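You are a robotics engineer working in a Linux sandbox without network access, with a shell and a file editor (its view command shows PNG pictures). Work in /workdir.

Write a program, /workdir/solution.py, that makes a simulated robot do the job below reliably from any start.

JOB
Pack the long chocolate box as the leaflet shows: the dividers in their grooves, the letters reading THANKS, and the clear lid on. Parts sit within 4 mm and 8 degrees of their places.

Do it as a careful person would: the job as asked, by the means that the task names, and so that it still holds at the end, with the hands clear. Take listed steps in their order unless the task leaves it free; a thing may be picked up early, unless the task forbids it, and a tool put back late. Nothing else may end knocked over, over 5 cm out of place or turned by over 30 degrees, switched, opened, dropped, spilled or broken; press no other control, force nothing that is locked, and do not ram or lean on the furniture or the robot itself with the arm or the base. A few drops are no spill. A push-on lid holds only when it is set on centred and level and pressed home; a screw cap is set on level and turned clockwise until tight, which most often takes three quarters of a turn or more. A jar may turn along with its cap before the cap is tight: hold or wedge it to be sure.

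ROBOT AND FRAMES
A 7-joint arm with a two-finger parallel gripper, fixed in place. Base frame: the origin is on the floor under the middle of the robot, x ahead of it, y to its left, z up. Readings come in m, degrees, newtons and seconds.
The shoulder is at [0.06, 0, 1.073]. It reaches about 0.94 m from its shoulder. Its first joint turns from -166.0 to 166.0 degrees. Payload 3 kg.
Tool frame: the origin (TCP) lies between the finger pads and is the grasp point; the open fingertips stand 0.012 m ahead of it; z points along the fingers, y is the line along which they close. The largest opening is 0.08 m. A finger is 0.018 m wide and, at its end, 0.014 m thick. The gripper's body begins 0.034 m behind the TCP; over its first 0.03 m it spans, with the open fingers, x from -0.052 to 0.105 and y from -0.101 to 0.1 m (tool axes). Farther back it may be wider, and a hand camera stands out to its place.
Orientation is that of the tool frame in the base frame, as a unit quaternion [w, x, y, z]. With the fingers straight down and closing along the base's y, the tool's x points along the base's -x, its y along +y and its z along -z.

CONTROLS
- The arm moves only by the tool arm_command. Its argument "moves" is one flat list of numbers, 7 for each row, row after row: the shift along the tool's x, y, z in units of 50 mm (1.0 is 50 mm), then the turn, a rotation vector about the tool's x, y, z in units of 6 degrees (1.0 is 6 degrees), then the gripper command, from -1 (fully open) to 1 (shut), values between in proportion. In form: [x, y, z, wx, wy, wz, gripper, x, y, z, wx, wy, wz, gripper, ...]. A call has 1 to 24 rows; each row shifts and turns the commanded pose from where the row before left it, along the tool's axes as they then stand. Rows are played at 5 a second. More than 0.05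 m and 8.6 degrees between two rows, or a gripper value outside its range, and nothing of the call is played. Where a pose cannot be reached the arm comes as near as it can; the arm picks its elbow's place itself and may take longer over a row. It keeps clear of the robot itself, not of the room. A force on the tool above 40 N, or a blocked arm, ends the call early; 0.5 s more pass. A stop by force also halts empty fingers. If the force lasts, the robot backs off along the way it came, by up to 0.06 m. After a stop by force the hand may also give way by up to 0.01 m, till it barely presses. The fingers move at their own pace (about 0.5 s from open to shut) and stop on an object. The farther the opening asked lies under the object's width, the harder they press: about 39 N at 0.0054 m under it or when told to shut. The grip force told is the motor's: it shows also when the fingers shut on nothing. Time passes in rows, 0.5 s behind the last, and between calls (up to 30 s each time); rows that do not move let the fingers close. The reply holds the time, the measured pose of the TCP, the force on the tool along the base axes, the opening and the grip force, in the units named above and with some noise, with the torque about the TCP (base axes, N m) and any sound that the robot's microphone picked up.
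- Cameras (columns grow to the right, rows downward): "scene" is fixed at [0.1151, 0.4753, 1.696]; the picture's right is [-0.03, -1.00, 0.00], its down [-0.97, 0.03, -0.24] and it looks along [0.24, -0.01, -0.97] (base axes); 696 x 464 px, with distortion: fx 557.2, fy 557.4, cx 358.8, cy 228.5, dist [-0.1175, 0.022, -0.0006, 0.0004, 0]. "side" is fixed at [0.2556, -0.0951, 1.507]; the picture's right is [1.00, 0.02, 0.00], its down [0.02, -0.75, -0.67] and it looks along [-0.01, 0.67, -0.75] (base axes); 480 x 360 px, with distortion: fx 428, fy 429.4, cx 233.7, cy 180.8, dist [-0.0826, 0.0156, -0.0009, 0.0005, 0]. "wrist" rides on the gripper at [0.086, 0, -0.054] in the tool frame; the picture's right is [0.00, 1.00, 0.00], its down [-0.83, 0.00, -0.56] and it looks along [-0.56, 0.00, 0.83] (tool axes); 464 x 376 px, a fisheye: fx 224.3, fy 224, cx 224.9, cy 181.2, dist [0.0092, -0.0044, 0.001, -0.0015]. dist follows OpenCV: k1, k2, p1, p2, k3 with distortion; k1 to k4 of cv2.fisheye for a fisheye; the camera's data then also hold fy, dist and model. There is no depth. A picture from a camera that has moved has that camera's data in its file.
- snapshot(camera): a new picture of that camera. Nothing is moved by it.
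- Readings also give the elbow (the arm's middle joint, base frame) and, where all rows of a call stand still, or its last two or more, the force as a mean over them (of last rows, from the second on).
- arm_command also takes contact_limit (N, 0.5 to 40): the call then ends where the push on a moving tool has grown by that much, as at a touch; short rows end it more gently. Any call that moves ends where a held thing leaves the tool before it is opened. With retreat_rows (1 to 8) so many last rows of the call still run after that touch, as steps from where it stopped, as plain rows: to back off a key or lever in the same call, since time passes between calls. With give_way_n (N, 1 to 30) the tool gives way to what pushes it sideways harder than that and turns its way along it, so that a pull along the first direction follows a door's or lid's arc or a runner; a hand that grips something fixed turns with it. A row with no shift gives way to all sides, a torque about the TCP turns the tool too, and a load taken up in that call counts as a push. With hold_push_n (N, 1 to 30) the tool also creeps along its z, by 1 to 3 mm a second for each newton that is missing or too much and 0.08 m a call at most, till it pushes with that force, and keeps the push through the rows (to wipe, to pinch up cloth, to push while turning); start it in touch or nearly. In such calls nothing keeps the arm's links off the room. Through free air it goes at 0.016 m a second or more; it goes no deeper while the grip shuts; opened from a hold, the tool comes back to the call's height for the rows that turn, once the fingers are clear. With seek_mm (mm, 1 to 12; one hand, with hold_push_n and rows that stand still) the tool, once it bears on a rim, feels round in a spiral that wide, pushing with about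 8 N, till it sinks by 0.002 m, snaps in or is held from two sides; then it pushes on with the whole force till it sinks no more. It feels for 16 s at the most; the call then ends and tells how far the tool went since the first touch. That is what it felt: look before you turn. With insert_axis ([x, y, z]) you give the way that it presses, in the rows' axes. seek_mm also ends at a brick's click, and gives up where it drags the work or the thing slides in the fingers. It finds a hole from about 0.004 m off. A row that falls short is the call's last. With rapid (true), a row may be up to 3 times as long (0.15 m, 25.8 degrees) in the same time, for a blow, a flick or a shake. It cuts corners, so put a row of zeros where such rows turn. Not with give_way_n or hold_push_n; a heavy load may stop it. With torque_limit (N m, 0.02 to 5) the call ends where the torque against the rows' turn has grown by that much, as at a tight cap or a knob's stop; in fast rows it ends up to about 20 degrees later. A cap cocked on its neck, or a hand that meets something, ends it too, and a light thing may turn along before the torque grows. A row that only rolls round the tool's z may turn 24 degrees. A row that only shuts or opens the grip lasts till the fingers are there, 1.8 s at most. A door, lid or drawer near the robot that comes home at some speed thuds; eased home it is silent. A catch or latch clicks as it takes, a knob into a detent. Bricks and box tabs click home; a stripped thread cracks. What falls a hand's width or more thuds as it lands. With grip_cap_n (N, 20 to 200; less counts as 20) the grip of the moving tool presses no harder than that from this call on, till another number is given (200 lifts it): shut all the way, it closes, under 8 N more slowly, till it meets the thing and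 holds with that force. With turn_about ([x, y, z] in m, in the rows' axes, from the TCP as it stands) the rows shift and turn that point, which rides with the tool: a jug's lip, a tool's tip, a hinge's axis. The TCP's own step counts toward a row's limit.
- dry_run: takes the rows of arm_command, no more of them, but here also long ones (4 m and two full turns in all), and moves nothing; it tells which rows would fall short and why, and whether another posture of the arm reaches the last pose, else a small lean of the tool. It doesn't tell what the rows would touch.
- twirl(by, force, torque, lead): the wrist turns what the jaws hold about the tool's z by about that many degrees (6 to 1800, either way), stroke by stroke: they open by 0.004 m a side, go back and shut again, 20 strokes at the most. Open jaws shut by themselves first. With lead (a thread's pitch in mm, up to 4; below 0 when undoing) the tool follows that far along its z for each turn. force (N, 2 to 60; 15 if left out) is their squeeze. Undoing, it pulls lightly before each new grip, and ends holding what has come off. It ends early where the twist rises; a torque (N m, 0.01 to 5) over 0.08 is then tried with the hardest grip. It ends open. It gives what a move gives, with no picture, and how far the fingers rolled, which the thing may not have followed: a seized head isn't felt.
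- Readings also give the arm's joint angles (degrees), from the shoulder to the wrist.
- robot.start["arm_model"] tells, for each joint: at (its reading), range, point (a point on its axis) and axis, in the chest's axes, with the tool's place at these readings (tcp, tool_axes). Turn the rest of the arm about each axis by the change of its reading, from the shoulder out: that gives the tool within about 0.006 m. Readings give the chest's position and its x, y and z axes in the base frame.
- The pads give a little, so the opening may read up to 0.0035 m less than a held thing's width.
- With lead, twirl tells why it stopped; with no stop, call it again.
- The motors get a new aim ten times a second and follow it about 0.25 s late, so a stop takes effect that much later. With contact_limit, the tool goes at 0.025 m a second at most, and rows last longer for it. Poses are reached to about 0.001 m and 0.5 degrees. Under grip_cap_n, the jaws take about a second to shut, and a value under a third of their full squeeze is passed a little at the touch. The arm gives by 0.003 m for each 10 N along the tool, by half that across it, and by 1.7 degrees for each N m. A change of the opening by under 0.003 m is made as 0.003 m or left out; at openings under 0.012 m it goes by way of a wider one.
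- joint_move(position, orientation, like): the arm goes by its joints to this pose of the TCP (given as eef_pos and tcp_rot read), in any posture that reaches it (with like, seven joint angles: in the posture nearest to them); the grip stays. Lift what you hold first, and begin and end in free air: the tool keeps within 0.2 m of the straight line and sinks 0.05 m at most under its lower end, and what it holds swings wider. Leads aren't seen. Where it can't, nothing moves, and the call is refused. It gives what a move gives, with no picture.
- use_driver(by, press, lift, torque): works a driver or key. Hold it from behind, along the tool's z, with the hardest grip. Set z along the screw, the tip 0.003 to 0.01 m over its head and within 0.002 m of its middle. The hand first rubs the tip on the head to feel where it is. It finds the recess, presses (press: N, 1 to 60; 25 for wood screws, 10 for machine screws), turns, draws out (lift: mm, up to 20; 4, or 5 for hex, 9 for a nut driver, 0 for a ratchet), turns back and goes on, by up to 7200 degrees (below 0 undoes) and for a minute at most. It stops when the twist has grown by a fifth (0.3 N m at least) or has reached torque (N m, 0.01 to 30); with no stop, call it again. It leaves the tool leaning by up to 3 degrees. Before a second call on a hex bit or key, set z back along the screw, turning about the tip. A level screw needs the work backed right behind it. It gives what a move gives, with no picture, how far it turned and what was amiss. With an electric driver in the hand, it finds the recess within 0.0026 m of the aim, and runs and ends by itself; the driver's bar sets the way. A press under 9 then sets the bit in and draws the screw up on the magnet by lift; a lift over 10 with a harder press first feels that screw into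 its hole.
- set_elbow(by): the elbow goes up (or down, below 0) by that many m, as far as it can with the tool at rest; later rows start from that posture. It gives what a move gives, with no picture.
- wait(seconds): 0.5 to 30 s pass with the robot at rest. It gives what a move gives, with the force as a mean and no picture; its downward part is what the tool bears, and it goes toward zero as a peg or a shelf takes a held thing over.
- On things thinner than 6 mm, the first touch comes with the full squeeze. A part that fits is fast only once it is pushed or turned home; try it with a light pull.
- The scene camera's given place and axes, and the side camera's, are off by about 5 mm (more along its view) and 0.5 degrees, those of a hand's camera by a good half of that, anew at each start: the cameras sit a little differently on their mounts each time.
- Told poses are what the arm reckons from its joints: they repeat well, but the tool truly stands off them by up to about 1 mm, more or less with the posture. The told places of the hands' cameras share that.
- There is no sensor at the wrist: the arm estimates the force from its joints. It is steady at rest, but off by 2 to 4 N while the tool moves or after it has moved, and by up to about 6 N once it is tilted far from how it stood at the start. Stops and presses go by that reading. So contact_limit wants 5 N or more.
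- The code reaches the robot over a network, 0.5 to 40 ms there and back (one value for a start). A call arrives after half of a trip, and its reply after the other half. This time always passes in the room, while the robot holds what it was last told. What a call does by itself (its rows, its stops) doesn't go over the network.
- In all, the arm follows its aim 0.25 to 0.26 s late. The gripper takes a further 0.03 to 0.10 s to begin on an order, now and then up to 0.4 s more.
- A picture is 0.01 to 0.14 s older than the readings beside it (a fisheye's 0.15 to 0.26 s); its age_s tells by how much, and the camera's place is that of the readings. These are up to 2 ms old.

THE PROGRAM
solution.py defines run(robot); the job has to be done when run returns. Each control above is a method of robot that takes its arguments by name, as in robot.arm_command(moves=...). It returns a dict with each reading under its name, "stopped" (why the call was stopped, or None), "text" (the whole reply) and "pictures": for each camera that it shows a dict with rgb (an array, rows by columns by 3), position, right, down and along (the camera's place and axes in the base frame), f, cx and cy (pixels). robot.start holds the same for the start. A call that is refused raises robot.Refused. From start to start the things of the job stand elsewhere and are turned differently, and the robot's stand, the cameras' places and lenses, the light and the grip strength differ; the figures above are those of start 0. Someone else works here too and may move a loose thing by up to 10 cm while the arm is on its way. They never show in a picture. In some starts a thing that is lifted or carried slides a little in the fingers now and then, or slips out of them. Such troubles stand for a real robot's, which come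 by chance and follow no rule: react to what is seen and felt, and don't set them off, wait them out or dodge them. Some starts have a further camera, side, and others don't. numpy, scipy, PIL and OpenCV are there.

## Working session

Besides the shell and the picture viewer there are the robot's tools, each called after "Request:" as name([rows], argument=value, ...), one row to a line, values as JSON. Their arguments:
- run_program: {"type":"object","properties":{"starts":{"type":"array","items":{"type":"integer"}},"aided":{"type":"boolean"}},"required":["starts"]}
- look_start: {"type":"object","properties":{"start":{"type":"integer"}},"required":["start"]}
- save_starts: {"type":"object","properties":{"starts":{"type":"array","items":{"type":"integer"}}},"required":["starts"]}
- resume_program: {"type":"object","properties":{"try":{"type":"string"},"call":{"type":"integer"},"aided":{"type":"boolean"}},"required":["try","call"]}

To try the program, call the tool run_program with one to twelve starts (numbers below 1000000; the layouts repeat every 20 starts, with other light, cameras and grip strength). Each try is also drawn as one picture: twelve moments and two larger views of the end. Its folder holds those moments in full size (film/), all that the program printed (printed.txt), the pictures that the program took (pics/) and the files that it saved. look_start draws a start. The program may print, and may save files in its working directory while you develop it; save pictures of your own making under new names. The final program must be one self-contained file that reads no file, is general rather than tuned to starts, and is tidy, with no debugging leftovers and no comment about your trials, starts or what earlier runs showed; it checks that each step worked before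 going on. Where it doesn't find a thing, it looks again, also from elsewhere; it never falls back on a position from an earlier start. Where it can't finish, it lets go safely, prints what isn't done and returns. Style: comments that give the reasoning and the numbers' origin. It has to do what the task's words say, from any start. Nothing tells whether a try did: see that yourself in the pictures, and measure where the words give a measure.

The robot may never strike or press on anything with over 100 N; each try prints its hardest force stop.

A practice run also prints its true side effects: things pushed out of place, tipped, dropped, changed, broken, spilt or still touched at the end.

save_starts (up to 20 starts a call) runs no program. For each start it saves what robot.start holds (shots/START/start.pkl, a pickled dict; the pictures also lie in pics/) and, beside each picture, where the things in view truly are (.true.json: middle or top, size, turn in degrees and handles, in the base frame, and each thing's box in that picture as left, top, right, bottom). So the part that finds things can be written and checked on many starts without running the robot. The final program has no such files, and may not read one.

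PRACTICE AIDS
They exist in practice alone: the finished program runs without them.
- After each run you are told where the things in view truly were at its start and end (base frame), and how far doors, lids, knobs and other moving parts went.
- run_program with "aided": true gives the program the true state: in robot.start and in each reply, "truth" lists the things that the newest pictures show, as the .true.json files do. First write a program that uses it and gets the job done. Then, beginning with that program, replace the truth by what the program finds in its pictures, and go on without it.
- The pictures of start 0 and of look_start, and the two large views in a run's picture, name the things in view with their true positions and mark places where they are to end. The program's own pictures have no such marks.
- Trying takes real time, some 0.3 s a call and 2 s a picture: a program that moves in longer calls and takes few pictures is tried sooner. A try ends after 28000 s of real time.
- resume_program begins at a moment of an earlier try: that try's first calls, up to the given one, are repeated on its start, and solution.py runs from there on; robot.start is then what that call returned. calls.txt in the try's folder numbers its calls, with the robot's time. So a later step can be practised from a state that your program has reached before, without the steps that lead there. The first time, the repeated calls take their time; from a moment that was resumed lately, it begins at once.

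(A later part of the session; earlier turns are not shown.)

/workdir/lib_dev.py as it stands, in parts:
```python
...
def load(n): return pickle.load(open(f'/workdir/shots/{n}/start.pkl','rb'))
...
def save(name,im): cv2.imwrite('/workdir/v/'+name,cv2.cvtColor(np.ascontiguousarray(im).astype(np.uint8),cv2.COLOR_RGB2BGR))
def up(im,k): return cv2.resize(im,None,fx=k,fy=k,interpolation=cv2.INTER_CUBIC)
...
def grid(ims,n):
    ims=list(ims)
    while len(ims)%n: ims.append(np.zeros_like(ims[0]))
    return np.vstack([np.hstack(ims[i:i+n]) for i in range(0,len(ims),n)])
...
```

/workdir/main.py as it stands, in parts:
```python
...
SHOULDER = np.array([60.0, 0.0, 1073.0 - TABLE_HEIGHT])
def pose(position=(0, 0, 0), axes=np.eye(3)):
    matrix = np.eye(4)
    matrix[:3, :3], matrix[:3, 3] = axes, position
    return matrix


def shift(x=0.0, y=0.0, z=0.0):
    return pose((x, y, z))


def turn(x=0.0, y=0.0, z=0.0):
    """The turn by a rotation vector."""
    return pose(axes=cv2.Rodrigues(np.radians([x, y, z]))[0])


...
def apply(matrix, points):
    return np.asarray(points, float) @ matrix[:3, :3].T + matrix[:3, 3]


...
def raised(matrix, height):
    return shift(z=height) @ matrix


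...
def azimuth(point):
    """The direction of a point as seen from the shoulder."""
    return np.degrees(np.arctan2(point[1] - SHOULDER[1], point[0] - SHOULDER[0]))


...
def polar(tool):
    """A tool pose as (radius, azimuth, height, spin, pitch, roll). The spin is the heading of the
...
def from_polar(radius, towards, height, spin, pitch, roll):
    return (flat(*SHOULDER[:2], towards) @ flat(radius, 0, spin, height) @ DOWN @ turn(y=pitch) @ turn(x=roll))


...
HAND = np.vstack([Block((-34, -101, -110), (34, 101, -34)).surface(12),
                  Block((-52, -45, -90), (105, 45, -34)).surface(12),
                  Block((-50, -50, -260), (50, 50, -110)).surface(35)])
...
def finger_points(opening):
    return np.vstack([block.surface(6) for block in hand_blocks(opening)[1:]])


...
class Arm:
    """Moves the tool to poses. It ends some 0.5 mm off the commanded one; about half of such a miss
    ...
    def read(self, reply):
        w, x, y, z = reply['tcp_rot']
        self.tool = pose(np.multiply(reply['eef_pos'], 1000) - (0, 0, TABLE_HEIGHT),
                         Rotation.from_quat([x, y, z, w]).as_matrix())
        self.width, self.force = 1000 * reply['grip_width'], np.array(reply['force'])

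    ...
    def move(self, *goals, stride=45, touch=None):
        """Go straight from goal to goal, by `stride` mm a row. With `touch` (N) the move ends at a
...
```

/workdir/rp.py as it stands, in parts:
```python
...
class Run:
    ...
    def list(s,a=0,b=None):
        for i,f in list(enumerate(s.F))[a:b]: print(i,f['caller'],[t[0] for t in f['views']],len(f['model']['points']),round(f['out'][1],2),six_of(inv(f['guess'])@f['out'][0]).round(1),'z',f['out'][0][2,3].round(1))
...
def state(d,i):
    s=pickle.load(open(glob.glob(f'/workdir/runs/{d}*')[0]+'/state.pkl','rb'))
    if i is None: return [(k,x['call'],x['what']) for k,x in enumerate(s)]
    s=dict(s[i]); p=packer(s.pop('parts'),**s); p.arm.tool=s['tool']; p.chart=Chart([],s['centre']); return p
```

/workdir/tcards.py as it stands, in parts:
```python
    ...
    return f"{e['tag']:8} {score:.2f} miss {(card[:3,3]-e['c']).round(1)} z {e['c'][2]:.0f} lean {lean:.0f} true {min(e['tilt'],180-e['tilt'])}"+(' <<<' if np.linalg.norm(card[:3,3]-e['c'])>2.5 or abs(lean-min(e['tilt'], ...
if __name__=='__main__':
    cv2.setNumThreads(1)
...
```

```bash
cd /workdir && grep -v dry_run runs/031_start144/trace.txt | grep -v "miss" | awk '$1>=196 && $1<=4480' | cut -c1-190 | head -50; sed -n 345,362p runs/031_start144/trace.txt | cut -c1-420; grep -n "" runs/031_start144/calls.txt | sed -n 262,272p | cut -c1-300
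```

```text
196 pic41 arm_command place_letter/fetch_letter/take_letter/pick/take/release/lift/move rows=3 t=236.1 p=[0.4146, 0.1736, 0.7962] f=[0.4, 0.8, -0.1] w=0.0422   
197 pic41 arm_command place_letter/fetch_letter/set_opening rows=2 t=237.3 p=[0.4146, 0.1735, 0.7962] f=[0.5, 1.0, -0.1] w=0.0799   
199 pic41 arm_command place_letter/fetch_letter/measure_letter/close_views/look_from/go/move rows=3 t=238.8 p=[0.3891, 0.244, 0.8102] f=[-0.7, 1.8, -0.5] w=0.0799   
200 pic42 snapshot place_letter/fetch_letter/measure_letter/close_views/look_from rows=0 t=None p=None f=None w=None   
202 pic42 arm_command place_letter/fetch_letter/measure_letter/close_views/look_from/go/move rows=5 t=240.7 p=[0.3464, 0.1429, 0.8102] f=[-0.1, 2.6, -0.2] w=0.0799   
203 pic43 snapshot place_letter/fetch_letter/measure_letter/close_views/look_from rows=0 t=None p=None f=None w=None   
213 pic43 arm_command place_letter/fetch_letter/measure_letter/close_views/look_from/go/move rows=3 t=242.6 p=[0.4075, 0.1211, 0.8094] f=[0.2, 1.2, -2.3] w=0.0799   
214 pic44 snapshot place_letter/fetch_letter/measure_letter/close_views/look_from rows=0 t=None p=None f=None w=None   
216 pic44 arm_command place_letter/fetch_letter/measure_letter/close_views/look_from/go/move rows=5 t=245.1 p=[0.349, 0.2011, 0.8104] f=[0.6, 1.9, -0.9] w=0.0799   
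217 pic45 snapshot place_letter/fetch_letter/measure_letter/close_views/look_from rows=0 t=None p=None f=None w=None   
267 pic45 arm_command place_letter/fetch_letter/measure_letter/close_views/look_from/go/move rows=13 t=251.3 p=[0.3736, 0.2362, 0.8102] f=[0.5, 2.5, -2.6] w=0.0799   
268 pic46 snapshot place_letter/fetch_letter/measure_letter/close_views/look_from rows=0 t=None p=None f=None w=None   
269 pic46 arm_command place_letter/fetch_letter/take_letter/set_opening rows=2 t=254.3 p=[0.3736, 0.2361, 0.8101] f=[0.6, 2.4, -2.5] w=0.038   
295 pic46 arm_command place_letter/fetch_letter/take_letter/look_over/look_from/go/move rows=5 t=257.0 p=[0.4151, 0.1765, 0.7946] f=[1.2, 3.7, -1.0] w=0.038   
296 pic47 snapshot place_letter/fetch_letter/take_letter/look_over/look_from rows=0 t=None p=None f=None w=None   
297 pic47 arm_command place_letter/fetch_letter/take_letter/pick/move rows=3 t=258.3 p=[0.4151, 0.1756, 0.7924] f=[0.3, 1.4, -1.7] w=0.038   
298 pic47 arm_command place_letter/fetch_letter/take_letter/pick/move rows=6 t=260.0 p=[0.4149, 0.1757, 0.7693] f=[0.9, 1.6, -0.3] w=0.038   
299 pic47 arm_command place_letter/fetch_letter/take_letter/pick/take/set_opening rows=2 t=261.9 p=[0.4148, 0.1757, 0.7693] f=[0.8, 1.6, -0.2] w=0.0241   
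300 pic47 arm_command place_letter/fetch_letter/take_letter/lift/move rows=3 t=263.0 p=[0.4149, 0.1759, 0.7952] f=[1.0, 1.9, -2.8] w=0.0241   
390 pic47 arm_command place_letter/fetch_letter/set_down/lower/go/move rows=7 t=269.7 p=[0.3149, 0.2979, 0.7951] f=[0.1, 1.8, -3.2] w=0.0241   
391 pic47 arm_command place_letter/fetch_letter/set_down/lower/move rows=2 t=270.7 p=[0.315, 0.2976, 0.7772] f=[0.3, 1.1, -2.1] w=0.0241   
392 pic47 arm_command place_letter/fetch_letter/set_down/lower/move rows=6 t=272.4 p=[0.3152, 0.2973, 0.7656] f=[2.4, 2.1, 3.7] w=0.0241   
393 pic47 arm_command place_letter/fetch_letter/set_down/release/set_opening rows=2 t=274.0 p=[0.3152, 0.2971, 0.7656] f=[3.0, 2.3, -1.5] w=0.0541   
394 pic47 arm_command place_letter/fetch_letter/set_down/release/lift/move rows=4 t=275.3 p=[0.3152, 0.2975, 0.7943] f=[1.8, 2.3, -3.0] w=0.0541   
395 pic47 arm_command place_letter/fetch_letter/set_opening rows=2 t=276.5 p=[0.3152, 0.2975, 0.7943] f=[1.9, 2.3, -3.0] w=0.0799   
405 pic47 arm_command place_letter/fetch_letter/measure_letter/close_views/look_from/go/move rows=3 t=278.0 p=[0.2607, 0.3486, 0.809] f=[0.5, 1.8, -1.9] w=0.0799   
406 pic48 snapshot place_letter/fetch_letter/measure_letter/close_views/look_from rows=0 t=None p=None f=None w=None   
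408 pic48 arm_command place_letter/fetch_letter/measure_letter/close_views/look_from/go/move rows=4 t=280.0 p=[0.3646, 0.2817, 0.8093] f=[-0.3, 0.4, -1.4] w=0.0799   
409 pic49 snapshot place_letter/fetch_letter/measure_letter/close_views/look_from rows=0 t=None p=None f=None w=None   
411 pic49 arm_command place_letter/fetch_letter/measure_letter/close_views/look_from/go/move rows=5 t=282.3 p=[0.2652, 0.2835, 0.81] f=[0.5, 1.2, -1.0] w=0.0799   
412 pic50 snapshot place_letter/fetch_letter/measure_letter/close_views/look_from rows=0 t=None p=None f=None w=None   
470 pic50 arm_command place_letter/fetch_letter/measure_letter/close_views/look_from/go/move rows=3 t=286.7 p=[0.2525, 0.3395, 0.8098] f=[1.9, 2.3, -0.4] w=0.0799   
471 pic51 snapshot place_letter/fetch_letter/measure_letter/close_views/look_from rows=0 t=None p=None f=None w=None   
473 pic51 arm_command place_letter/fetch_letter/measure_letter/close_views/look_from/go/move rows=4 t=289.2 p=[0.3669, 0.2914, 0.8099] f=[1.0, 2.3, -1.4] w=0.0799   
474 pic52 snapshot place_letter/fetch_letter/measure_letter/close_views/look_from rows=0 t=None p=None f=None w=None   
475 pic52 arm_command place_letter/fetch_letter/take_letter/set_opening rows=2 t=292.8 p=[0.3666, 0.2915, 0.8098] f=[1.3, 2.5, -1.4] w=0.0419   
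556 pic52 arm_command place_letter/fetch_letter/set_opening rows=2 t=297.9 p=[0.3666, 0.2915, 0.8098] f=[1.3, 2.3, -1.3] w=0.0799   
566 pic52 arm_command place_letter/fetch_letter/measure_letter/close_views/look_from/go/move rows=5 t=299.8 p=[0.2473, 0.3464, 0.8096] f=[0.7, 2.0, -1.8] w=0.0799   
567 pic53 snapshot place_letter/fetch_letter/measure_letter/close_views/look_from rows=0 t=None p=None f=None w=None   
577 pic53 arm_command place_letter/fetch_letter/measure_letter/close_views/look_from/go/move rows=3 t=301.6 p=[0.2707, 0.286, 0.8107] f=[0.2, 1.8, -1.6] w=0.0799   
578 pic54 snapshot place_letter/fetch_letter/measure_letter/close_views/look_from rows=0 t=None p=None f=None w=None   
636 pic54 arm_command place_letter/fetch_letter/measure_letter/close_views/look_from/go/move rows=3 t=305.9 p=[0.2503, 0.3533, 0.8099] f=[1.3, 2.1, -1.3] w=0.0799   
637 pic55 snapshot place_letter/fetch_letter/measure_letter/close_views/look_from rows=0 t=None p=None f=None w=None   
647 pic55 arm_command place_letter/fetch_letter/measure_letter/close_views/look_from/go/move rows=3 t=308.0 p=[0.2686, 0.2903, 0.8102] f=[1.5, 2.7, -1.4] w=0.0799   
648 pic56 snapshot place_letter/fetch_letter/measure_letter/close_views/look_from rows=0 t=None p=None f=None w=None   
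706 pic56 arm_command place_letter/fetch_letter/measure_letter/close_views/look_from/go/move rows=10 t=314.2 p=[0.2442, 0.291, 0.8102] f=[1.3, 1.6, -0.4] w=0.0799   
707 pic57 snapshot place_letter/fetch_letter/measure_letter/close_views/look_from rows=0 t=None p=None f=None w=None   
708 pic57 arm_command place_letter/fetch_letter/take_letter/set_opening rows=2 t=317.6 p=[0.2443, 0.2909, 0.8103] f=[1.1, 1.7, -0.5] w=0.0419   
789 pic57 arm_command place_letter/fetch_letter/set_opening rows=2 t=322.5 p=[0.2443, 0.2909, 0.8103] f=[1.0, 1.8, -0.5] w=0.0799   
799 pic57 arm_command place_letter/fetch_letter/measure_letter/close_views/look_from/go/move rows=2 t=323.8 p=[0.2414, 0.2989, 0.8094] f=[0.6, 2.5, -0.7] w=0.0799   
260 pic45 dry_run place_letter/fetch_letter/measure_letter/close_views/look_from/go/way_to/accepts rows=7 t=None p=None f=None w=None  would fall short: row 5, 6, 7 (row 5: joint 5, 6 at its end (1 is at the shoulder); short by 0.028 m and 16.0 degrees; another posture of the arm reaches the last pose) 
261 pic45 dry_run place_letter/fetch_letter/measure_letter/close_views/look_from/go/way_to/accepts rows=9 t=None p=None f=None w=None  would fall short: row 8, 9 (row 8: joint 5, 6 at its end (1 is at the shoulder); short by 0.051 m and 0.0 degrees; another posture of the arm reaches the last pose) 
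262 pic45 dry_run place_letter/fetch_letter/measure_letter/close_views/look_from/go/way_to/accepts rows=8 t=None p=None f=None w=None  would fall short: row 4, 5, 6, 7, 8 (row 4: joint 5, 6 at its end (1 is at the shoulder); short by 0.013 m and 10.0 degrees; another posture of the arm reaches the last pose) 
263 pic45 dry_run place_letter/fetch_letter/measure_letter/close_views/look_from/go/way_to/accepts rows=10 t=None p=None f=None w=None  would fall short: row 7, 8, 9, 10 (row 7: joint 5, 6 at its end (1 is at the shoulder); short by 0.012 m and 1.0 degrees; another posture of the arm reaches the last pose) 
264 pic45 dry_run place_letter/fetch_letter/measure_letter/close_views/look_from/go/way_to/accepts rows=11 t=None p=None f=None w=None  would fall short: row 1, 2, 3, 4, 5, 6, 7, 8, 9, 10, 11 (row 1: joint 5, 6 at its end (1 is at the shoulder); short by 0.008 m and 0.0 degrees; another posture of the arm reaches the last pose) 
265 pic45 dry_run place_letter/fetch_letter/measure_letter/close_views/look_from/go/way_to/accepts rows=9 t=None p=None f=None w=None  would fall short: row 1, 2, 3, 4, 5, 6, 7, 8, 9 (row 1: joint 5, 6 at its end (1 is at the shoulder); short by 0.062 m and 0.0 degrees; another posture of the arm reaches the last pose) 
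266 pic45 dry_run place_letter/fetch_letter/measure_letter/close_views/look_from/go/way_to/accepts rows=4 t=None p=None f=None w=None   
267 pic45 arm_command place_letter/fetch_letter/measure_letter/close_views/look_from/go/move rows=13 t=251.3 p=[0.3736, 0.2362, 0.8102] f=[0.5, 2.5, -2.6] w=0.0799   
      miss [-0.6 -0.4 -0.2  0.1  0.1  0. ]
268 pic46 snapshot place_letter/fetch_letter/measure_letter/close_views/look_from rows=0 t=None p=None f=None w=None   
269 pic46 arm_command place_letter/fetch_letter/take_letter/set_opening rows=2 t=254.3 p=[0.3736, 0.2361, 0.8101] f=[0.6, 2.4, -2.5] w=0.038   
270 pic46 dry_run place_letter/fetch_letter/take_letter/look_over/look_from/go/way_to/accepts rows=2 t=None p=None f=None w=None  would fall short: row 2 (row 2: joint 6, 7 at its end (1 is at the shoulder); short by 0.04 m and 13.0 degrees; another posture of the arm reaches the last pose) 
271 pic46 dry_run place_letter/fetch_letter/take_letter/look_over/look_from/go/way_to/accepts rows=4 t=None p=None f=None w=None  would fall short: row 4 (row 4: joint 6, 7 at its end (1 is at the shoulder); short by 0.037 m and 0.0 degrees; another posture of the arm reaches the last pose) 
272 pic46 dry_run place_letter/fetch_letter/take_letter/look_over/look_from/go/way_to/accepts rows=4 t=None p=None f=None w=None  would fall short: row 2, 3, 4 (row 2: joint 6, 7 at its end (1 is at the shoulder); short by 0.018 m and 6.0 degrees; another posture of the arm reaches the last pose) 
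273 pic46 dry_run place_letter/fetch_letter/take_letter/look_over/look_from/go/way_to/accepts rows=7 t=None p=None f=None w=None  would fall short: row 5, 6, 7 (row 5: joint 6, 7 at its end (1 is at the shoulder); short by 0.011 m and 1.0 degrees; another posture of the arm reaches the last pose) 
274 pic46 dry_run place_letter/fetch_letter/take_letter/look_over/look_from/go/way_to/accepts rows=6 t=None p=None f=None w=None  would fall short: row 1, 3, 4, 5, 6 (row 1: joint 6, 7 at its end (1 is at the shoulder); short by 0.024 m and 0.0 degrees; another posture of the arm reaches the last pose) 
275 pic46 dry_run place_letter/fetch_letter/take_letter/look_over/look_from/go/way_to/accepts rows=7 t=None p=None f=None w=None  would fall short: row 1, 4, 5, 6, 7 (row 1: joint 6, 7 at its end (1 is at the shoulder); short by 0.024 m and 0.0 degrees; another posture of the arm reaches the last pose) 
276 pic46 dry_run place_letter/fetch_letter/take_letter/look_over/look_from/go/way_to/accepts rows=9 t=None p=None f=None w=None  would fall short: row 1, 2, 3, 4, 5, 6, 7, 8, 9 (row 1: joint 6, 7 at its end (1 is at the shoulder); short by 0.039 m and 0.0 degrees; another posture of the arm reaches the last pose) 
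262:262 247.9 s dry_run
263:263 248.0 s dry_run
264:264 248.0 s dry_run
265:265 248.1 s dry_run
266:266 248.1 s dry_run
267:267 248.2 s dry_run
268:268 251.3 s arm_command
269:269 251.3 s snapshot
270:270 254.3 s arm_command
271:271 254.3 s dry_run
272:272 254.4 s dry_run
```

```bash
cd /workdir && cat runs/031_start144/pics/$(ls runs/031_start144/pics | grep json | sed -n 40p); python - <<'E'
from lib_dev import *
s=load(4); print([k for k in s]); 
import pprint; pprint.pprint(s['arm_model'],width=200,compact=True); print(s['text'])
E
cat runs/*/trace.txt | grep -o "joint [0-9, ]* at its end" | sort | uniq -c | sort -rn | head -20; for f in runs/0[23]*/trace.txt; do echo $f $(grep -c "would fall" $f); done | awk '$2>8' | paste -sd' '
```

```text
{"position": [0.4267, 0.0513, 0.8397], "right": [-0.7393, 0.6733, -0.0008], "down": [0.6229, 0.6845, 0.3788], "along": [0.2556, 0.2796, -0.9255], "f": 224.3, "cx": 224.9, "cy": 181.2, "fy": 224.0, "dist": [0.0092, -0.0044, 0.001, -0.0015], "model": "fisheye", "age_s": 0.205}['stopped', 'text', 'time_s', 'eef_pos', 'tcp_rot', 'force', 'moment', 'grip_width', 'gripper_force', 'joint angles', 'elbow', 'chest position', 'chest axes', 'pictures', 'arm_model']
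{'at': [55.4, -17.34, 1.17, 152.84, 0.45, 44.46, 56.16],
 'axis': [[0.0, 0.0, 1.0], [-0.8231, 0.5679, 0.0], [-0.1692, -0.2453, 0.9546], [-0.834, 0.5517, -0.0061], [0.3903, 0.5821, -0.7133], [-0.8309, 0.5564, -0.0005], [0.0008, 0.0002, -1.0]],
 'point': [[0.06, 0.0, 0.0], [0.06, 0.0, 0.0], [0.0065, -0.0775, 0.3016], [0.0499, -0.0117, 0.3262], [0.2319, 0.2611, 0.1101], [0.2319, 0.2611, 0.1101], [0.281, 0.3342, 0.0032]],
 'range': [[-164.0, 164.0], [-99.0, 99.0], [-164.0, 164.0], [6.0, 174.0], [-164.0, 164.0], [-33.0, 179.0], [-209.0, 119.0]],
 'slides': [False, False, False, False, False, False, False],
 'tcp': [0.281, 0.3342, -0.0968],
 'tool_axes': [[-1.0, -0.0006, -0.0008], [-0.0006, 1.0, 0.0002], [0.0008, 0.0002, -1.0]]}
time_s: 0.0
eef_pos: [0.281, 0.3341, 0.9761]
tcp_rot: [0.0, 0.0, 1.0, 0.0]
force: [0.0, 0.0, 0.0]
moment: [0.0, 0.0, 0.0]
grip_width: 0.08
gripper_force: 0.2
joint angles: [55.4, -17.3, 1.2, 152.8, 0.5, 44.5, 56.2]
elbow: [0.05, -0.012, 1.399]
chest position: [0.0002, -0.0001, 1.0729]
chest axes: [[1.0, -0.0002, 0.0], [0.0002, 1.0, 0.0], [0.0, 0.0, 1.0]]
   3275 joint 5, 6 at its end
    663 joint 6, 7 at its end
     64 joint 5, 6, 7 at its end
     30 joint 4 at its end
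      6 joint 6 at its end
      3 joint 1, 7 at its end
      1 joint 4, 7 at its end
runs/031_start144/trace.txt 4011
```

```bash
cd /workdir && cat > dev/posture.py <<'E'
def run(robot):
    np.set_printoptions(suppress=True,precision=1,linewidth=200)
    print(robot.start['joint angles'],robot.start['elbow'])
    arm=Arm(robot); print(polar(arm.tool))
    print(robot.set_elbow(by=0.2)['text'])
    arm.read(robot.wait(seconds=0.5)); arm.origin=arm.tool
    try: arm.move(raised(arm.tool,240))
    except Trouble as t: print(t)
    r=robot.wait(seconds=0.5); print(r['text'])
    goal=from_polar(400,azimuth(arm.tool[:3,3]),330,180,0,0)
    x,y,z,w=Rotation.from_matrix(goal[:3,:3]).as_quat()
    r=robot.joint_move(position=list((goal[:3,3]+(0,0,720))/1000),orientation=[w,x,y,z],like=[azimuth(goal[:3,3]),-20,0,150,0,50,0])
    print(r['text'])
E
cat build.py; python build.py posture
```

```text
import glob,sys
src=''.join(open(f).read() for f in sorted(glob.glob('/workdir/src/[a-y]_*.py')))
open('/workdir/main.py','w').write(src.rstrip()+'\n')
extra=''.join('\n\n'+open(f'/workdir/dev/{n}.py').read() for n in sys.argv[1:])
if len(sys.argv)>1 or 'def run(' in src: open('/workdir/solution.py','w').write(src.rstrip()+'\n'+extra)
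```

Request:
resume_program(try="031_start144", call=268)

```text
start 144: the program ran to its end; ended at 260 s after 5 calls; force stops 0; side effects: none; picture: runs/032_start144/film.png
truly, at the start (base frame, m): long chocolate box middle [0.419, 0.15, 0.729], turned -42.0 degrees; card divider middle [0.391, 0.324, 0.743], turned -92.0 degrees; card divider middle [0.427, 0.323, 0.743], turned -92.0 degrees; card divider middle [0.463, 0.322, 0.743], turned -92.0 degrees; card divider middle [0.499, 0.32, 0.743], turned -92.0 degrees; card divider middle [0.535, 0.319, 0.743], turned -92.0 degrees; pink letter chocolate middle [0.522, -0.034, 0.732], turned -86.0 degrees; yellow letter chocolate middle [0.396, -0.227, 0.737], turned 162.0 degrees; green letter chocolate middle [0.33, -0.177, 0.732], turned -90.0 degrees; blue letter chocolate middle [0.595, -0.068, 0.732], turned 64.0 degrees; orange letter chocolate middle [0.409, 0.013, 0.732], turned 148.0 degrees; purple letter chocolate middle [0.446, -0.111, 0.74], turned -152.0 degrees; clear chocolate box lid middle [0.589, 0.09, 0.736], turned -90.0 degrees; setting board middle [0.465, -0.145, 0.724], turned -90.0 degrees; chocolate leaflet middle [0.745, 0.056, 0.853], turned -92.0 degrees
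truly, at the end (base frame, m): long chocolate box middle [0.428, 0.165, 0.729], turned -42.0 degrees; card divider middle [0.376, 0.213, 0.737], turned -132.0 degrees; card divider middle [0.402, 0.189, 0.737], turned -132.0 degrees; card divider middle [0.428, 0.165, 0.737], turned -132.0 degrees; card divider middle [0.455, 0.141, 0.737], turned -132.0 degrees; card divider middle [0.481, 0.117, 0.737], turned -132.0 degrees; pink letter chocolate middle [0.417, 0.176, 0.745], turned 51.0 degrees; yellow letter chocolate middle [0.396, -0.227, 0.737], turned 162.0 degrees; green letter chocolate middle [0.33, -0.177, 0.732], turned -90.0 degrees; blue letter chocolate middle [0.595, -0.068, 0.732], turned 64.0 degrees; orange letter chocolate middle [0.409, 0.013, 0.732], turned 148.0 degrees; purple letter chocolate middle [0.446, -0.111, 0.74], turned -152.0 degrees; clear chocolate box lid middle [0.584, 0.16, 0.736], turned -90.0 degrees; divider rack middle [0.463, 0.322, 0.729], turned -93.0 degrees
truly, parts that move: top small-parts cabinet drawer slides from 0 (shut) to 315 (open) mm: 0 at the start, 0 to 0 on the way, 0 at the end
[66.1, 32.7, -37.8, 125.9, -142.7, -32.9, 104.4] [0.197, 0.1858, 1.3037]
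[392.5  37.   90.  219.    0.1   0.1]
time_s: 252.4
eef_pos: [0.3728, 0.2359, 0.8097]
tcp_rot: [0.001, -0.616, 0.787, -0.001]
force: [1.2, 0.0, -0.8]
moment: [-0.06, 0.17, 0.03]
grip_width: 0.0799
gripper_force: 0.0
joint angles: [56.7, 30.0, -25.6, 124.4, -155.0, -30.5, 116.1]
elbow: [0.212, 0.1661, 1.309]
out of reach, approached as far as the arm can: row 1
chest position: [0.0002, 0.0001, 1.0731]
chest axes: [[1.0, 0.0, 0.0], [0.0, 1.0, 0.0], [0.0, 0.0, 1.0]]
the arm fell short
time_s: 255.4
eef_pos: [0.3723, 0.2349, 0.8381]
tcp_rot: [0.006, -0.616, 0.788, -0.002]
force: [0.4, 2.0, -2.4]
mean force: [0.49, 2.11, -2.39]
moment: [-0.18, -0.04, -0.02]
grip_width: 0.0799
gripper_force: 0.1
joint angles: [59.9, 26.2, -28.8, 125.4, -157.0, -32.7, 118.0]
elbow: [0.1972, 0.1569, 1.325]
chest position: [0.0002, 0.0001, 1.0731]
chest axes: [[1.0, 0.0, 0.0], [0.0, 1.0, 0.0], [0.0, 0.0, 1.0]]
time_s: 259.8
eef_pos: [0.3791, 0.2404, 1.0501]
tcp_rot: [0.0, -0.317, 0.948, -0.001]
force: [0.5, 1.9, 0.0]
moment: [-0.18, 0.07, -0.06]
grip_width: 0.0799
gripper_force: 0.1
joint angles: [36.2, -24.5, 0.8, 147.1, 0.3, 57.5, -0.2]
elbow: [0.0138, -0.0319, 1.395]
chest position: [0.0001, 0.0001, 1.0731]
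chest axes: [[1.0, 0.0, 0.0], [0.0, 1.0, 0.0], [0.0, 0.0, 1.0]]
```

```bash
cd /workdir && awk '$1>=5030 && $1<=5066' runs/031_start144/trace.txt | grep -v dry_run | cut -c1-250; grep -n -A3 "slide_lid" runs/030_start124/trace.txt | grep -v dry_run | tail -22 | cut -c1-200
```

```text
5030 pic210 arm_command place_letter/shows/look_over/look_from/go/move rows=3 t=1355.1 p=[0.433, 0.2105, 0.7947] f=[0.9, 2.8, -3.2] w=0.038   
5031 pic211 snapshot place_letter/shows/look_over/look_from rows=0 t=None p=None f=None w=None   
5032 pic211 arm_command place_lid/fetch_lid/slide_lid/plan_slide/survey/move rows=2 t=1356.2 p=[0.4332, 0.2108, 0.7949] f=[1.0, 2.3, -2.4] w=0.038   
5034 pic211 arm_command place_lid/fetch_lid/slide_lid/plan_slide/survey/look_from/go/move rows=22 t=1361.2 p=[0.3333, 0.264, 1.0297] f=[1.9, 0.5, -3.3] w=0.038   
5035 pic212 snapshot place_lid/fetch_lid/slide_lid/plan_slide/survey/look_from rows=0 t=None p=None f=None w=None   
5037 pic212 arm_command place_lid/fetch_lid/slide_lid/plan_slide/survey/look_from/go/move rows=5 t=1362.8 p=[0.4209, 0.119, 1.03] f=[0.5, 1.9, -1.8] w=0.038   
5038 pic213 snapshot place_lid/fetch_lid/slide_lid/plan_slide/survey/look_from rows=0 t=None p=None f=None w=None   
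5040 pic213 arm_command place_lid/fetch_lid/slide_lid/plan_slide/survey/look_from/go/move rows=5 t=1364.5 p=[0.4368, -0.0487, 1.0297] f=[0.2, 2.6, 0.0] w=0.038   
5041 pic214 snapshot place_lid/fetch_lid/slide_lid/plan_slide/survey/look_from rows=0 t=None p=None f=None w=None   
5042 pic214 arm_command place_lid/fetch_lid/slide_lid/set_opening rows=2 t=1373.8 p=[0.4369, -0.0486, 1.0297] f=[0.1, 2.5, -0.2] w=0.0502   
5044 pic214 arm_command place_lid/fetch_lid/slide_lid/look_over/look_from/go/move rows=13 t=1377.1 p=[0.6323, 0.1615, 0.795] f=[1.5, 2.3, -1.3] w=0.0502   
5045 pic215 snapshot place_lid/fetch_lid/slide_lid/look_over/look_from rows=0 t=None p=None f=None w=None   
5046 pic215 arm_command place_lid/fetch_lid/slide_lid/move rows=4 t=1378.6 p=[0.5845, 0.16, 0.771] f=[1.9, 1.7, 0.2] w=0.0502   
5047 pic215 arm_command place_lid/fetch_lid/slide_lid/move rows=9 t=1380.0 p=[0.5846, 0.1608, 0.7645] f=[0.9, 0.6, 0.5] w=0.0502 stopped in row 5: the force on the tool passed its limit at 40 N (the readings are from after the stop); the commanded po
5048 pic215 arm_command place_lid/fetch_lid/slide_lid/plan_slide/survey/move rows=2 t=1381.0 p=[0.5849, 0.1608, 0.7917] f=[0.9, 2.1, -0.2] w=0.0502   
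5050 pic215 arm_command place_lid/fetch_lid/slide_lid/plan_slide/survey/look_from/go/move rows=13 t=1384.2 p=[0.3326, 0.2633, 1.0303] f=[1.5, 1.7, -0.8] w=0.0502   
5051 pic216 snapshot place_lid/fetch_lid/slide_lid/plan_slide/survey/look_from rows=0 t=None p=None f=None w=None   
5053 pic216 arm_command place_lid/fetch_lid/slide_lid/plan_slide/survey/look_from/go/move rows=5 t=1386.0 p=[0.4206, 0.1198, 1.0298] f=[0.5, 2.1, 0.0] w=0.0502   
5054 pic217 snapshot place_lid/fetch_lid/slide_lid/plan_slide/survey/look_from rows=0 t=None p=None f=None w=None   
5056 pic217 arm_command place_lid/fetch_lid/slide_lid/plan_slide/survey/look_from/go/move rows=5 t=1387.7 p=[0.4372, -0.0485, 1.0294] f=[3.4, 1.6, -1.2] w=0.0502   
5057 pic218 snapshot place_lid/fetch_lid/slide_lid/plan_slide/survey/look_from rows=0 t=None p=None f=None w=None   
5058 pic218 arm_command place_lid/fetch_lid/slide_lid/set_opening rows=2 t=1396.2 p=[0.4372, -0.0484, 1.0294] f=[3.5, 1.9, -1.4] w=0.0502   
5060 pic218 arm_command place_lid/fetch_lid/slide_lid/look_over/look_from/go/move rows=13 t=1399.5 p=[0.6369, 0.1604, 0.7952] f=[2.2, 2.6, -1.6] w=0.0502   
5061 pic219 snapshot place_lid/fetch_lid/slide_lid/look_over/look_from rows=0 t=None p=None f=None w=None   
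5062 pic219 arm_command place_lid/fetch_lid/slide_lid/move rows=4 t=1401.1 p=[0.585, 0.1592, 0.7708] f=[-0.5, 0.8, -2.0] w=0.0502   
5063 pic219 arm_command place_lid/fetch_lid/slide_lid/move rows=8 t=1403.2 p=[0.5733, 0.1618, 0.7643] f=[5.1, 0.0, 6.1] w=0.0502   
5064 pic219 arm_command place_lid/fetch_lid/slide_lid/lift/move rows=4 t=1404.5 p=[0.5722, 0.1615, 0.7939] f=[2.5, 3.3, -3.1] w=0.0502   
5065 pic219 arm_command place_lid/fetch_lid/set_opening rows=2 t=1405.7 p=[0.5722, 0.1616, 0.7939] f=[2.6, 3.4, -3.0] w=0.0601   
795:559 pic112 arm_command place_lid/fetch_lid/slide_lid/plan_slide/survey/move rows=2 t=653.7 p=[0.4746, 0.1554, 0.7948] f=[0.5, -1.1, -1.3] w=0.038   
796-      miss [ 0.1 -0.1  0.   0.   0.   0. ]
798:561 pic112 arm_command place_lid/fetch_lid/slide_lid/plan_slide/survey/look_from/go/move rows=17 t=657.7 p=[0.3518, 0.242, 1.03] f=[-1.0, 0.9, -2.1] w=0.038   
799-      miss [ 1.   0.   0.3  0.1  0.1 -0. ]
800:562 pic113 snapshot place_lid/fetch_lid/slide_lid/plan_slide/survey/look_from rows=0 t=None p=None f=None w=None   
802:564 pic113 arm_command place_lid/fetch_lid/slide_lid/plan_slide/survey/look_from/go/move rows=5 t=659.3 p=[0.4286, 0.0915, 1.0301] f=[-1.0, 0.9, 0.5] w=0.038   
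803-      miss [ 0.2 -0.2 -0.   0.   0.1 -0.2]
804:565 pic114 snapshot place_lid/fetch_lid/slide_lid/plan_slide/survey/look_from rows=0 t=None p=None f=None w=None   
806:567 pic114 arm_command place_lid/fetch_lid/slide_lid/plan_slide/survey/look_from/go/move rows=5 t=660.9 p=[0.432, -0.0768, 1.0302] f=[-2.0, 1.1, -1.6] w=0.038   
807-      miss [ 0.2  0.  -0.2  0.   0.1 -0.2]
808:568 pic115 snapshot place_lid/fetch_lid/slide_lid/plan_slide/survey/look_from rows=0 t=None p=None f=None w=None   
809:569 pic115 arm_command place_lid/fetch_lid/slide_lid/set_opening rows=2 t=666.4 p=[0.4319, -0.0763, 1.0302] f=[-2.5, 0.1, -1.0] w=0.0502   
811:571 pic115 arm_command place_lid/fetch_lid/slide_lid/look_over/look_from/go/move rows=11 t=669.2 p=[0.6398, 0.0906, 0.795] f=[-1.6, 0.0, -0.8] w=0.0502   
812-      miss [-0.7 -0.3  0.   0.1 -0.   0. ]
813:572 pic116 snapshot place_lid/fetch_lid/slide_lid/look_over/look_from rows=0 t=None p=None f=None w=None   
814:573 pic116 arm_command place_lid/fetch_lid/slide_lid/move rows=4 t=670.7 p=[0.5898, 0.0895, 0.7702] f=[0.4, -1.0, -0.2] w=0.0502   
815-      miss [-0.2 -0.2  0.6  0.1 -0.1  0.2]
816:574 pic116 arm_command place_lid/fetch_lid/slide_lid/move rows=16 t=674.4 p=[0.56, 0.0769, 0.7642] f=[0.8, 0.5, 6.3] w=0.0502   
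817-      miss [-1.   0.6 -3.4 -0.  -0.2  0. ]
818:575 pic116 arm_command place_lid/fetch_lid/slide_lid/lift/move rows=4 t=675.7 p=[0.5598, 0.0771, 0.7934] f=[-0.5, 0.6, -2.7] w=0.0502   
819-      miss [ 0.2  0.2  1.6  0.1  0.1 -0. ]
820-576 pic116 arm_command place_lid/fetch_lid/set_opening rows=2 t=676.7 p=[0.5598, 0.0771, 0.7934] f=[-0.5, 0.6, -2.7] w=0.06   
```

```bash
cd /workdir && cat > tfk.py <<'E'
from rp import *
A=load(4)['arm_model']
def fk(q):
    T=np.eye(4)
    for p,a,d in zip(A['point'],A['axis'],np.subtract(q,A['at'])):
        p=np.array(p)*1e3; T=T@shift(*p)@turn(*np.array(a)/np.linalg.norm(a)*d)@shift(*-p)
    return shift(z=353)@T@pose(np.array(A['tcp'])*1e3,np.array(A['tool_axes']).T)
if __name__=='__main__':
    a=np.array([66.1, 32.7, -37.8, 125.9, -142.7, -32.9, 104.4]); b=np.array([36.2, -24.5, 0.8, 147.1, 0.3, 57.5, -0.2])
    for s in np.linspace(0,1,11):
        T=fk(a+(b-a)*s); pts=np.vstack([apply(T,HAND),apply(T,finger_points(80))])
        print(polar(T).round(),pts[:,2].min().round(),np.linalg.norm(pts[:,:2]-SHOULDER[:2],axis=1).max().round())
E
python tfk.py
```

```text
[392.  37.  90. 219.   0.   0.] 78.0 486.0
[449.  41. 107. 213. -13.   5.] 88.0 526.0
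[501.  42. 140. 209. -22.  12.] 115.0 560.0
[540.  41. 180. 206. -28.  18.] 148.0 582.0
[561.  39. 221. 202. -30.  23.] 181.0 591.0
[565.  36. 257. 198. -29.  25.] 216.0 593.0
[552.  34. 284. 193. -26.  24.] 249.0 583.0
[525.  32. 303. 189. -21.  21.] 271.0 563.0
[488.  32. 314. 185. -14.  16.] 286.0 532.0
[444.  33. 322. 182.  -6.   9.] 301.0 494.0
[400.  37. 330. 180.   0.   0.] 318.0 454.0
```

```bash
cd /workdir && cat runs/031_start146/printed.txt | uniq -c; grep -v "dry_run\|miss" runs/031_start146/trace.txt | grep -n "left the tool\|measure_divider.*snap\|snapshot.*measure_div\|pick/take\|release" | cut -c1-200 | head -40; python -c "
from rp import *
print(state('031_start146',None))"
```

```text
      1 Trouble: the part slipped out of the fingers.
      1 Trouble: the fallen divider is not to be seen.
      1 Trouble: the box is not to be seen.
      1 Trouble: the part slipped out of the fingers.
      6 Trouble: there is no way to take the fallen divider.
      1 Not done: divider 3, divider 4, divider 5, the letter T, the letter H, the letter A, the letter N, the letter K, the letter S, the lid.
22:30 pic8 arm_command place_divider/fetch_divider/pick/take/set_opening rows=2 t=47.3 p=[0.4381, 0.3684, 0.7524] f=[0.8, -0.5, 1.4] w=0.0016   
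23:31 pic8 arm_command place_divider/fetch_divider/lift/move rows=4 t=48.4 p=[0.4375, 0.3688, 0.795] f=[-0.7, 0.4, -0.3] w=0.0 stopped in row 4: the held thing left the tool; the commanded pose is now
24:32 pic8 arm_command recover/release/set_opening rows=2 t=49.8 p=[0.4376, 0.3688, 0.7953] f=[-0.2, 0.4, -0.1] w=0.06   
25:33 pic8 arm_command recover/release/lift/move rows=3 t=50.9 p=[0.4377, 0.3686, 0.8153] f=[-0.3, -0.6, -0.1] w=0.06   
28:37 pic9 snapshot place_divider/fetch_fallen_divider/measure_divider/close_views/look_from rows=0 t=None p=None f=None w=None   
30:40 pic10 snapshot place_divider/fetch_fallen_divider/measure_divider/close_views/look_from rows=0 t=None p=None f=None w=None   
32:43 pic11 snapshot place_divider/fetch_fallen_divider/measure_divider/close_views/look_from rows=0 t=None p=None f=None w=None   
34:46 pic12 snapshot place_divider/fetch_fallen_divider/measure_divider/close_views/look_from rows=0 t=None p=None f=None w=None   
36:49 pic13 snapshot place_divider/fetch_fallen_divider/measure_divider/close_views/look_from rows=0 t=None p=None f=None w=None   
38:52 pic14 snapshot place_divider/fetch_fallen_divider/measure_divider/close_views/look_from rows=0 t=None p=None f=None w=None   
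40:55 pic15 snapshot place_divider/fetch_fallen_divider/measure_divider/close_views/look_from rows=0 t=None p=None f=None w=None   
42:58 pic16 snapshot place_divider/fetch_fallen_divider/measure_divider/close_views/look_from rows=0 t=None p=None f=None w=None   
44:61 pic17 snapshot place_divider/fetch_fallen_divider/measure_divider/close_views/look_from rows=0 t=None p=None f=None w=None   
46:64 pic18 snapshot place_divider/fetch_fallen_divider/measure_divider/close_views/look_from rows=0 t=None p=None f=None w=None   
48:67 pic19 snapshot place_divider/fetch_fallen_divider/measure_divider/close_views/look_from rows=0 t=None p=None f=None w=None   
50:70 pic20 snapshot place_divider/fetch_fallen_divider/measure_divider/close_views/look_from rows=0 t=None p=None f=None w=None   
52:73 pic21 snapshot place_divider/fetch_fallen_divider/measure_divider/close_views/look_from rows=0 t=None p=None f=None w=None   
54:76 pic22 snapshot place_divider/fetch_fallen_divider/measure_divider/close_views/look_from rows=0 t=None p=None f=None w=None   
56:79 pic23 snapshot place_divider/fetch_fallen_divider/measure_divider/close_views/look_from rows=0 t=None p=None f=None w=None   
58:82 pic24 snapshot place_divider/fetch_fallen_divider/measure_divider/close_views/look_from rows=0 t=None p=None f=None w=None   
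60:85 pic25 snapshot place_divider/fetch_fallen_divider/measure_divider/close_views/look_from rows=0 t=None p=None f=None w=None   
62:88 pic26 snapshot place_divider/fetch_fallen_divider/measure_divider/close_views/look_from rows=0 t=None p=None f=None w=None   
64:91 pic27 snapshot place_divider/fetch_fallen_divider/measure_divider/close_views/look_from rows=0 t=None p=None f=None w=None   
66:94 pic28 snapshot place_divider/fetch_fallen_divider/measure_divider/close_views/look_from rows=0 t=None p=None f=None w=None   
68:97 pic29 snapshot place_divider/fetch_fallen_divider/measure_divider/close_views/look_from rows=0 t=None p=None f=None w=None   
70:100 pic30 snapshot place_divider/fetch_fallen_divider/measure_divider/close_views/look_from rows=0 t=None p=None f=None w=None   
72:103 pic31 snapshot place_divider/fetch_fallen_divider/measure_divider/close_views/look_from rows=0 t=None p=None f=None w=None   
74:106 pic32 snapshot place_divider/fetch_fallen_divider/measure_divider/close_views/look_from rows=0 t=None p=None f=None w=None   
76:109 pic33 snapshot place_divider/fetch_fallen_divider/measure_divider/close_views/look_from rows=0 t=None p=None f=None w=None   
78:112 pic34 snapshot place_divider/fetch_fallen_divider/measure_divider/close_views/look_from rows=0 t=None p=None f=None w=None   
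80:115 pic35 snapshot place_divider/fetch_fallen_divider/measure_divider/close_views/look_from rows=0 t=None p=None f=None w=None   
82:118 pic36 snapshot place_divider/fetch_fallen_divider/measure_divider/close_views/look_from rows=0 t=None p=None f=None w=None   
84:121 pic37 snapshot place_divider/fetch_fallen_divider/measure_divider/close_views/look_from rows=0 t=None p=None f=None w=None   
86:124 pic38 snapshot place_divider/fetch_fallen_divider/measure_divider/close_views/look_from rows=0 t=None p=None f=None w=None   
88:127 pic39 snapshot place_divider/fetch_fallen_divider/measure_divider/close_views/look_from rows=0 t=None p=None f=None w=None   
90:130 pic40 snapshot place_divider/fetch_fallen_divider/measure_divider/close_views/look_from rows=0 t=None p=None f=None w=None   
92:133 pic41 snapshot place_divider/fetch_fallen_divider/measure_divider/close_views/look_from rows=0 t=None p=None f=None w=None   
94:136 pic42 snapshot place_divider/fetch_fallen_divider/measure_divider/close_views/look_from rows=0 t=None p=None f=None w=None   
96:139 pic43 snapshot place_divider/fetch_fallen_divider/measure_divider/close_views/look_from rows=0 t=None p=None f=None w=None   
98:142 pic44 snapshot place_divider/fetch_fallen_divider/measure_divider/close_views/look_from rows=0 t=None p=None f=None w=None   
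[(0, 0, ('survey',)), (1, 23, ('place_divider', 0)), (2, 266, ('place_divider', 1)), (3, 288, ('place_divider', 2))]
```

```bash
cd /workdir && grep -v "dry_run\|miss\|close_views" runs/031_start146/trace.txt | awk '$1>140 && $1<330' | cut -c1-190 | sed 's/arm_command //; s/place_divider\///' | grep -v snapshot | head -70; grep snapshot runs/031_start146/trace.txt | awk '$1>288' | head -12 | cut -c1-120
```

```text
215 pic68 fetch_fallen_divider/set_opening rows=2 t=375.2 p=[0.3882, 0.5007, 0.8102] f=[1.2, -0.1, 0.6] w=0.08   
228 pic72 fetch_fallen_divider/set_opening rows=2 t=405.8 p=[0.3938, 0.3948, 0.8103] f=[0.2, 0.2, 0.9] w=0.0228   
230 pic72 fetch_fallen_divider/go/move rows=9 t=408.1 p=[0.4414, 0.3697, 0.7952] f=[-0.1, 0.6, 1.5] w=0.0228   
231 pic72 fetch_fallen_divider/pick/move rows=3 t=409.3 p=[0.4403, 0.3698, 0.7827] f=[0.2, -0.1, 1.2] w=0.0228   
232 pic72 fetch_fallen_divider/pick/move rows=6 t=411.0 p=[0.4407, 0.3699, 0.7586] f=[-0.3, -0.1, 2.1] w=0.0228   
233 pic72 fetch_fallen_divider/pick/take/set_opening rows=2 t=413.1 p=[0.4408, 0.3699, 0.7587] f=[0.2, -0.1, 2.0] w=0.0014   
234 pic72 fetch_fallen_divider/lift/move rows=4 t=414.4 p=[0.4407, 0.3695, 0.7954] f=[0.0, 0.0, -1.7] w=0.0014   
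236 pic72 regrip_divider/lower/go/move rows=3 t=415.7 p=[0.3631, 0.374, 0.7948] f=[-0.1, -1.0, 0.1] w=0.0014   
237 pic72 regrip_divider/lower/move rows=2 t=416.6 p=[0.3633, 0.3744, 0.7617] f=[0.9, -0.7, 1.2] w=0.0014   
238 pic72 regrip_divider/lower/move rows=6 t=418.4 p=[0.3637, 0.3742, 0.7496] f=[-1.4, -1.9, 4.7] w=0.0014   
239 pic72 regrip_divider/set_opening rows=2 t=419.5 p=[0.3638, 0.3741, 0.7486] f=[0.8, -0.7, 0.6] w=0.0068   
240 pic72 regrip_divider/move rows=3 t=420.6 p=[0.3631, 0.3748, 0.7423] f=[0.6, 0.2, 0.2] w=0.0068   
241 pic72 regrip_divider/take/set_opening rows=2 t=422.3 p=[0.3631, 0.3748, 0.7424] f=[0.4, 0.2, 0.1] w=0.0016   
242 pic72 regrip_divider/move rows=3 t=423.4 p=[0.363, 0.3746, 0.7623] f=[0.6, 0.0, -1.4] w=0.0016   
245 pic73 _insert/insert/look_over/look_from/go/move rows=20 t=428.1 p=[0.5859, 0.1911, 0.7941] f=[-0.3, -0.1, -0.5] w=0.0016   
248 pic74 recover/search/look_from/go/move rows=9 t=430.7 p=[0.5216, 0.1056, 0.9008] f=[0.3, -1.5, -1.4] w=0.0016   
251 pic75 recover/search/look_from/go/move rows=10 t=433.3 p=[0.5172, 0.1254, 0.9012] f=[-0.4, -1.8, -1.4] w=0.0016   
254 pic76 _insert/insert/look_over/look_from/go/move rows=7 t=436.9 p=[0.5625, 0.2337, 0.7946] f=[-0.2, -0.7, 1.0] w=0.0016   
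257 pic77 _insert/insert/move rows=4 t=438.4 p=[0.5152, 0.2335, 0.778] f=[-0.1, -1.0, 0.1] w=0.0016   
258 pic77 _insert/insert/move rows=2 t=439.4 p=[0.5157, 0.2335, 0.7698] f=[0.3, -1.1, 0.2] w=0.0016   
260 pic78 _insert/insert/move rows=24 t=444.8 p=[0.518, 0.2331, 0.7518] f=[-0.6, -0.4, 1.0] w=0.0016   
261 pic78 _insert/insert/move rows=3 t=445.9 p=[0.5173, 0.2332, 0.7478] f=[-0.1, -0.7, 2.1] w=0.0016   
262 pic78 _insert/insert/release/set_opening rows=2 t=447.0 p=[0.5173, 0.2332, 0.7477] f=[-0.1, -0.7, 2.1] w=0.0136   
263 pic78 _insert/insert/release/lift/move rows=5 t=448.6 p=[0.5172, 0.2333, 0.7954] f=[0.6, -1.0, 0.0] w=0.0136   
265 pic78 shows/look_over/look_from/go/move rows=3 t=450.5 p=[0.5676, 0.1991, 0.7962] f=[-0.2, 0.5, 0.3] w=0.0136   
267 pic79 fetch_divider/set_opening rows=2 t=451.6 p=[0.5675, 0.199, 0.796] f=[-0.2, 0.5, 0.3] w=0.0136   
269 pic79 fetch_divider/look_over/look_from/go/move rows=19 t=456.1 p=[0.4658, 0.4239, 0.793] f=[0.9, -0.9, 0.0] w=0.0136   
271 pic80 fetch_divider/pick/move rows=4 t=457.5 p=[0.4763, 0.3747, 0.7762] f=[-0.4, 0.4, 0.8] w=0.0136   
272 pic80 fetch_divider/pick/move rows=6 t=459.2 p=[0.4764, 0.3749, 0.753] f=[0.4, 0.4, 0.7] w=0.0136   
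273 pic80 fetch_divider/pick/take/set_opening rows=2 t=460.9 p=[0.4763, 0.3744, 0.7533] f=[-0.6, -0.6, -0.7] w=0.0016   
274 pic80 fetch_divider/lift/move rows=4 t=462.2 p=[0.4763, 0.3742, 0.7951] f=[-0.1, 0.4, -0.2] w=0.0016   
276 pic80 _insert/insert/look_over/look_from/go/move rows=19 t=466.6 p=[0.5679, 0.1968, 0.7939] f=[0.1, 1.9, 0.7] w=0.0016   
279 pic81 _insert/insert/move rows=4 t=468.9 p=[0.5141, 0.1965, 0.7803] f=[0.9, 0.8, 0.5] w=0.0014   
280 pic81 _insert/insert/move rows=2 t=469.8 p=[0.5138, 0.197, 0.772] f=[1.3, -0.5, 1.8] w=0.0014   
282 pic82 _insert/insert/move rows=24 t=475.3 p=[0.5128, 0.1977, 0.7565] f=[0.1, 0.6, 1.5] w=0.0014   
283 pic82 _insert/insert/move rows=5 t=476.8 p=[0.5137, 0.1973, 0.7504] f=[-0.7, -0.3, 4.3] w=0.0014   
284 pic82 _insert/insert/release/set_opening rows=2 t=477.9 p=[0.5138, 0.1973, 0.7501] f=[-0.2, 0.7, 0.8] w=0.0144   
285 pic82 _insert/insert/release/lift/move rows=4 t=479.3 p=[0.5142, 0.1977, 0.7954] f=[-0.5, 0.3, -0.8] w=0.0144   
287 pic82 shows/look_over/look_from/go/move rows=3 t=480.4 p=[0.5639, 0.1625, 0.795] f=[-0.7, 0.2, 0.1] w=0.0144   
289 pic83 fetch_divider/set_opening rows=2 t=481.6 p=[0.5638, 0.1624, 0.795] f=[-0.6, 0.2, 0.1] w=0.0144   
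291 pic83 fetch_divider/look_over/look_from/go/move rows=19 t=485.9 p=[0.505, 0.4304, 0.7944] f=[0.1, -1.9, -0.1] w=0.0144   
293 pic84 fetch_divider/pick/move rows=4 t=488.1 p=[0.5111, 0.3794, 0.7763] f=[0.4, 0.8, -0.6] w=0.0144   
294 pic84 fetch_divider/pick/move rows=6 t=489.9 p=[0.5108, 0.3809, 0.7521] f=[0.9, -0.6, 1.0] w=0.0144   
295 pic84 fetch_divider/pick/take/set_opening rows=2 t=491.7 p=[0.5105, 0.3801, 0.7524] f=[1.4, -0.2, 0.8] w=0.0016   
296 pic84 fetch_divider/lift/move rows=4 t=493.0 p=[0.5101, 0.3805, 0.7944] f=[1.7, -0.2, 0.4] w=0.0016   
298 pic84 _insert/insert/look_over/look_from/go/move rows=19 t=494.5 p=[0.5316, 0.3251, 0.7945] f=[0.6, 0.2, 0.2] w=0.0 stopped in row 5: the held thing left the to
299 pic84 recover/release/set_opening rows=2 t=495.8 p=[0.5317, 0.3252, 0.7946] f=[1.0, 0.2, 0.3] w=0.0598   
300 pic84 recover/release/lift/move rows=3 t=496.9 p=[0.5315, 0.3251, 0.815] f=[0.5, 0.7, -1.6] w=0.0598   
301 pic84 fetch_fallen_divider/set_opening rows=2 t=498.1 p=[0.5315, 0.3251, 0.815] f=[0.5, 0.6, -1.8] w=0.0798   
314 pic88 fetch_fallen_divider/set_opening rows=2 t=515.6 p=[0.4797, 0.3246, 0.8099] f=[0.7, 0.5, 0.0] w=0.0798   
327 pic92 fetch_fallen_divider/set_opening rows=2 t=536.1 p=[0.4919, 0.342, 0.8105] f=[0.8, -0.1, 0.6] w=0.0798   
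292 pic84 snapshot place_divider/fetch_divider/look_over/look_from rows=0 t=None p=None f=None w=None   
304 pic85 snapshot place_divider/fetch_fallen_divider/measure_divider/close_views/look_from rows=0 t=None p=None f=None 
307 pic86 snapshot place_divider/fetch_fallen_divider/measure_divider/close_views/look_from rows=0 t=None p=None f=None 
310 pic87 snapshot place_divider/fetch_fallen_divider/measure_divider/close_views/look_from rows=0 t=None p=None f=None 
313 pic88 snapshot place_divider/fetch_fallen_divider/measure_divider/close_views/look_from rows=0 t=None p=None f=None 
317 pic89 snapshot place_divider/fetch_fallen_divider/measure_divider/close_views/look_from rows=0 t=None p=None f=None 
320 pic90 snapshot place_divider/fetch_fallen_divider/measure_divider/close_views/look_from rows=0 t=None p=None f=None 
323 pic91 snapshot place_divider/fetch_fallen_divider/measure_divider/close_views/look_from rows=0 t=None p=None f=None 
326 pic92 snapshot place_divider/fetch_fallen_divider/measure_divider/close_views/look_from rows=0 t=None p=None f=None 
330 pic93 snapshot place_divider/fetch_fallen_divider/measure_divider/close_views/look_from rows=0 t=None p=None f=None 
333 pic94 snapshot place_divider/fetch_fallen_divider/measure_divider/close_views/look_from rows=0 t=None p=None f=None 
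336 pic95 snapshot place_divider/fetch_fallen_divider/measure_divider/close_views/look_from rows=0 t=None p=None f=None 
```

```bash
cd /workdir && python - <<'E'
from rp import *
r=Run('031_start146')
ims=[up(r.P[i]['rgb'][40:300,70:394],1.6) for i in (9,10,69,70,74,85,86,87,88)]
save('a.png',grid(ims,3))
E
```

```text
(no output)
```

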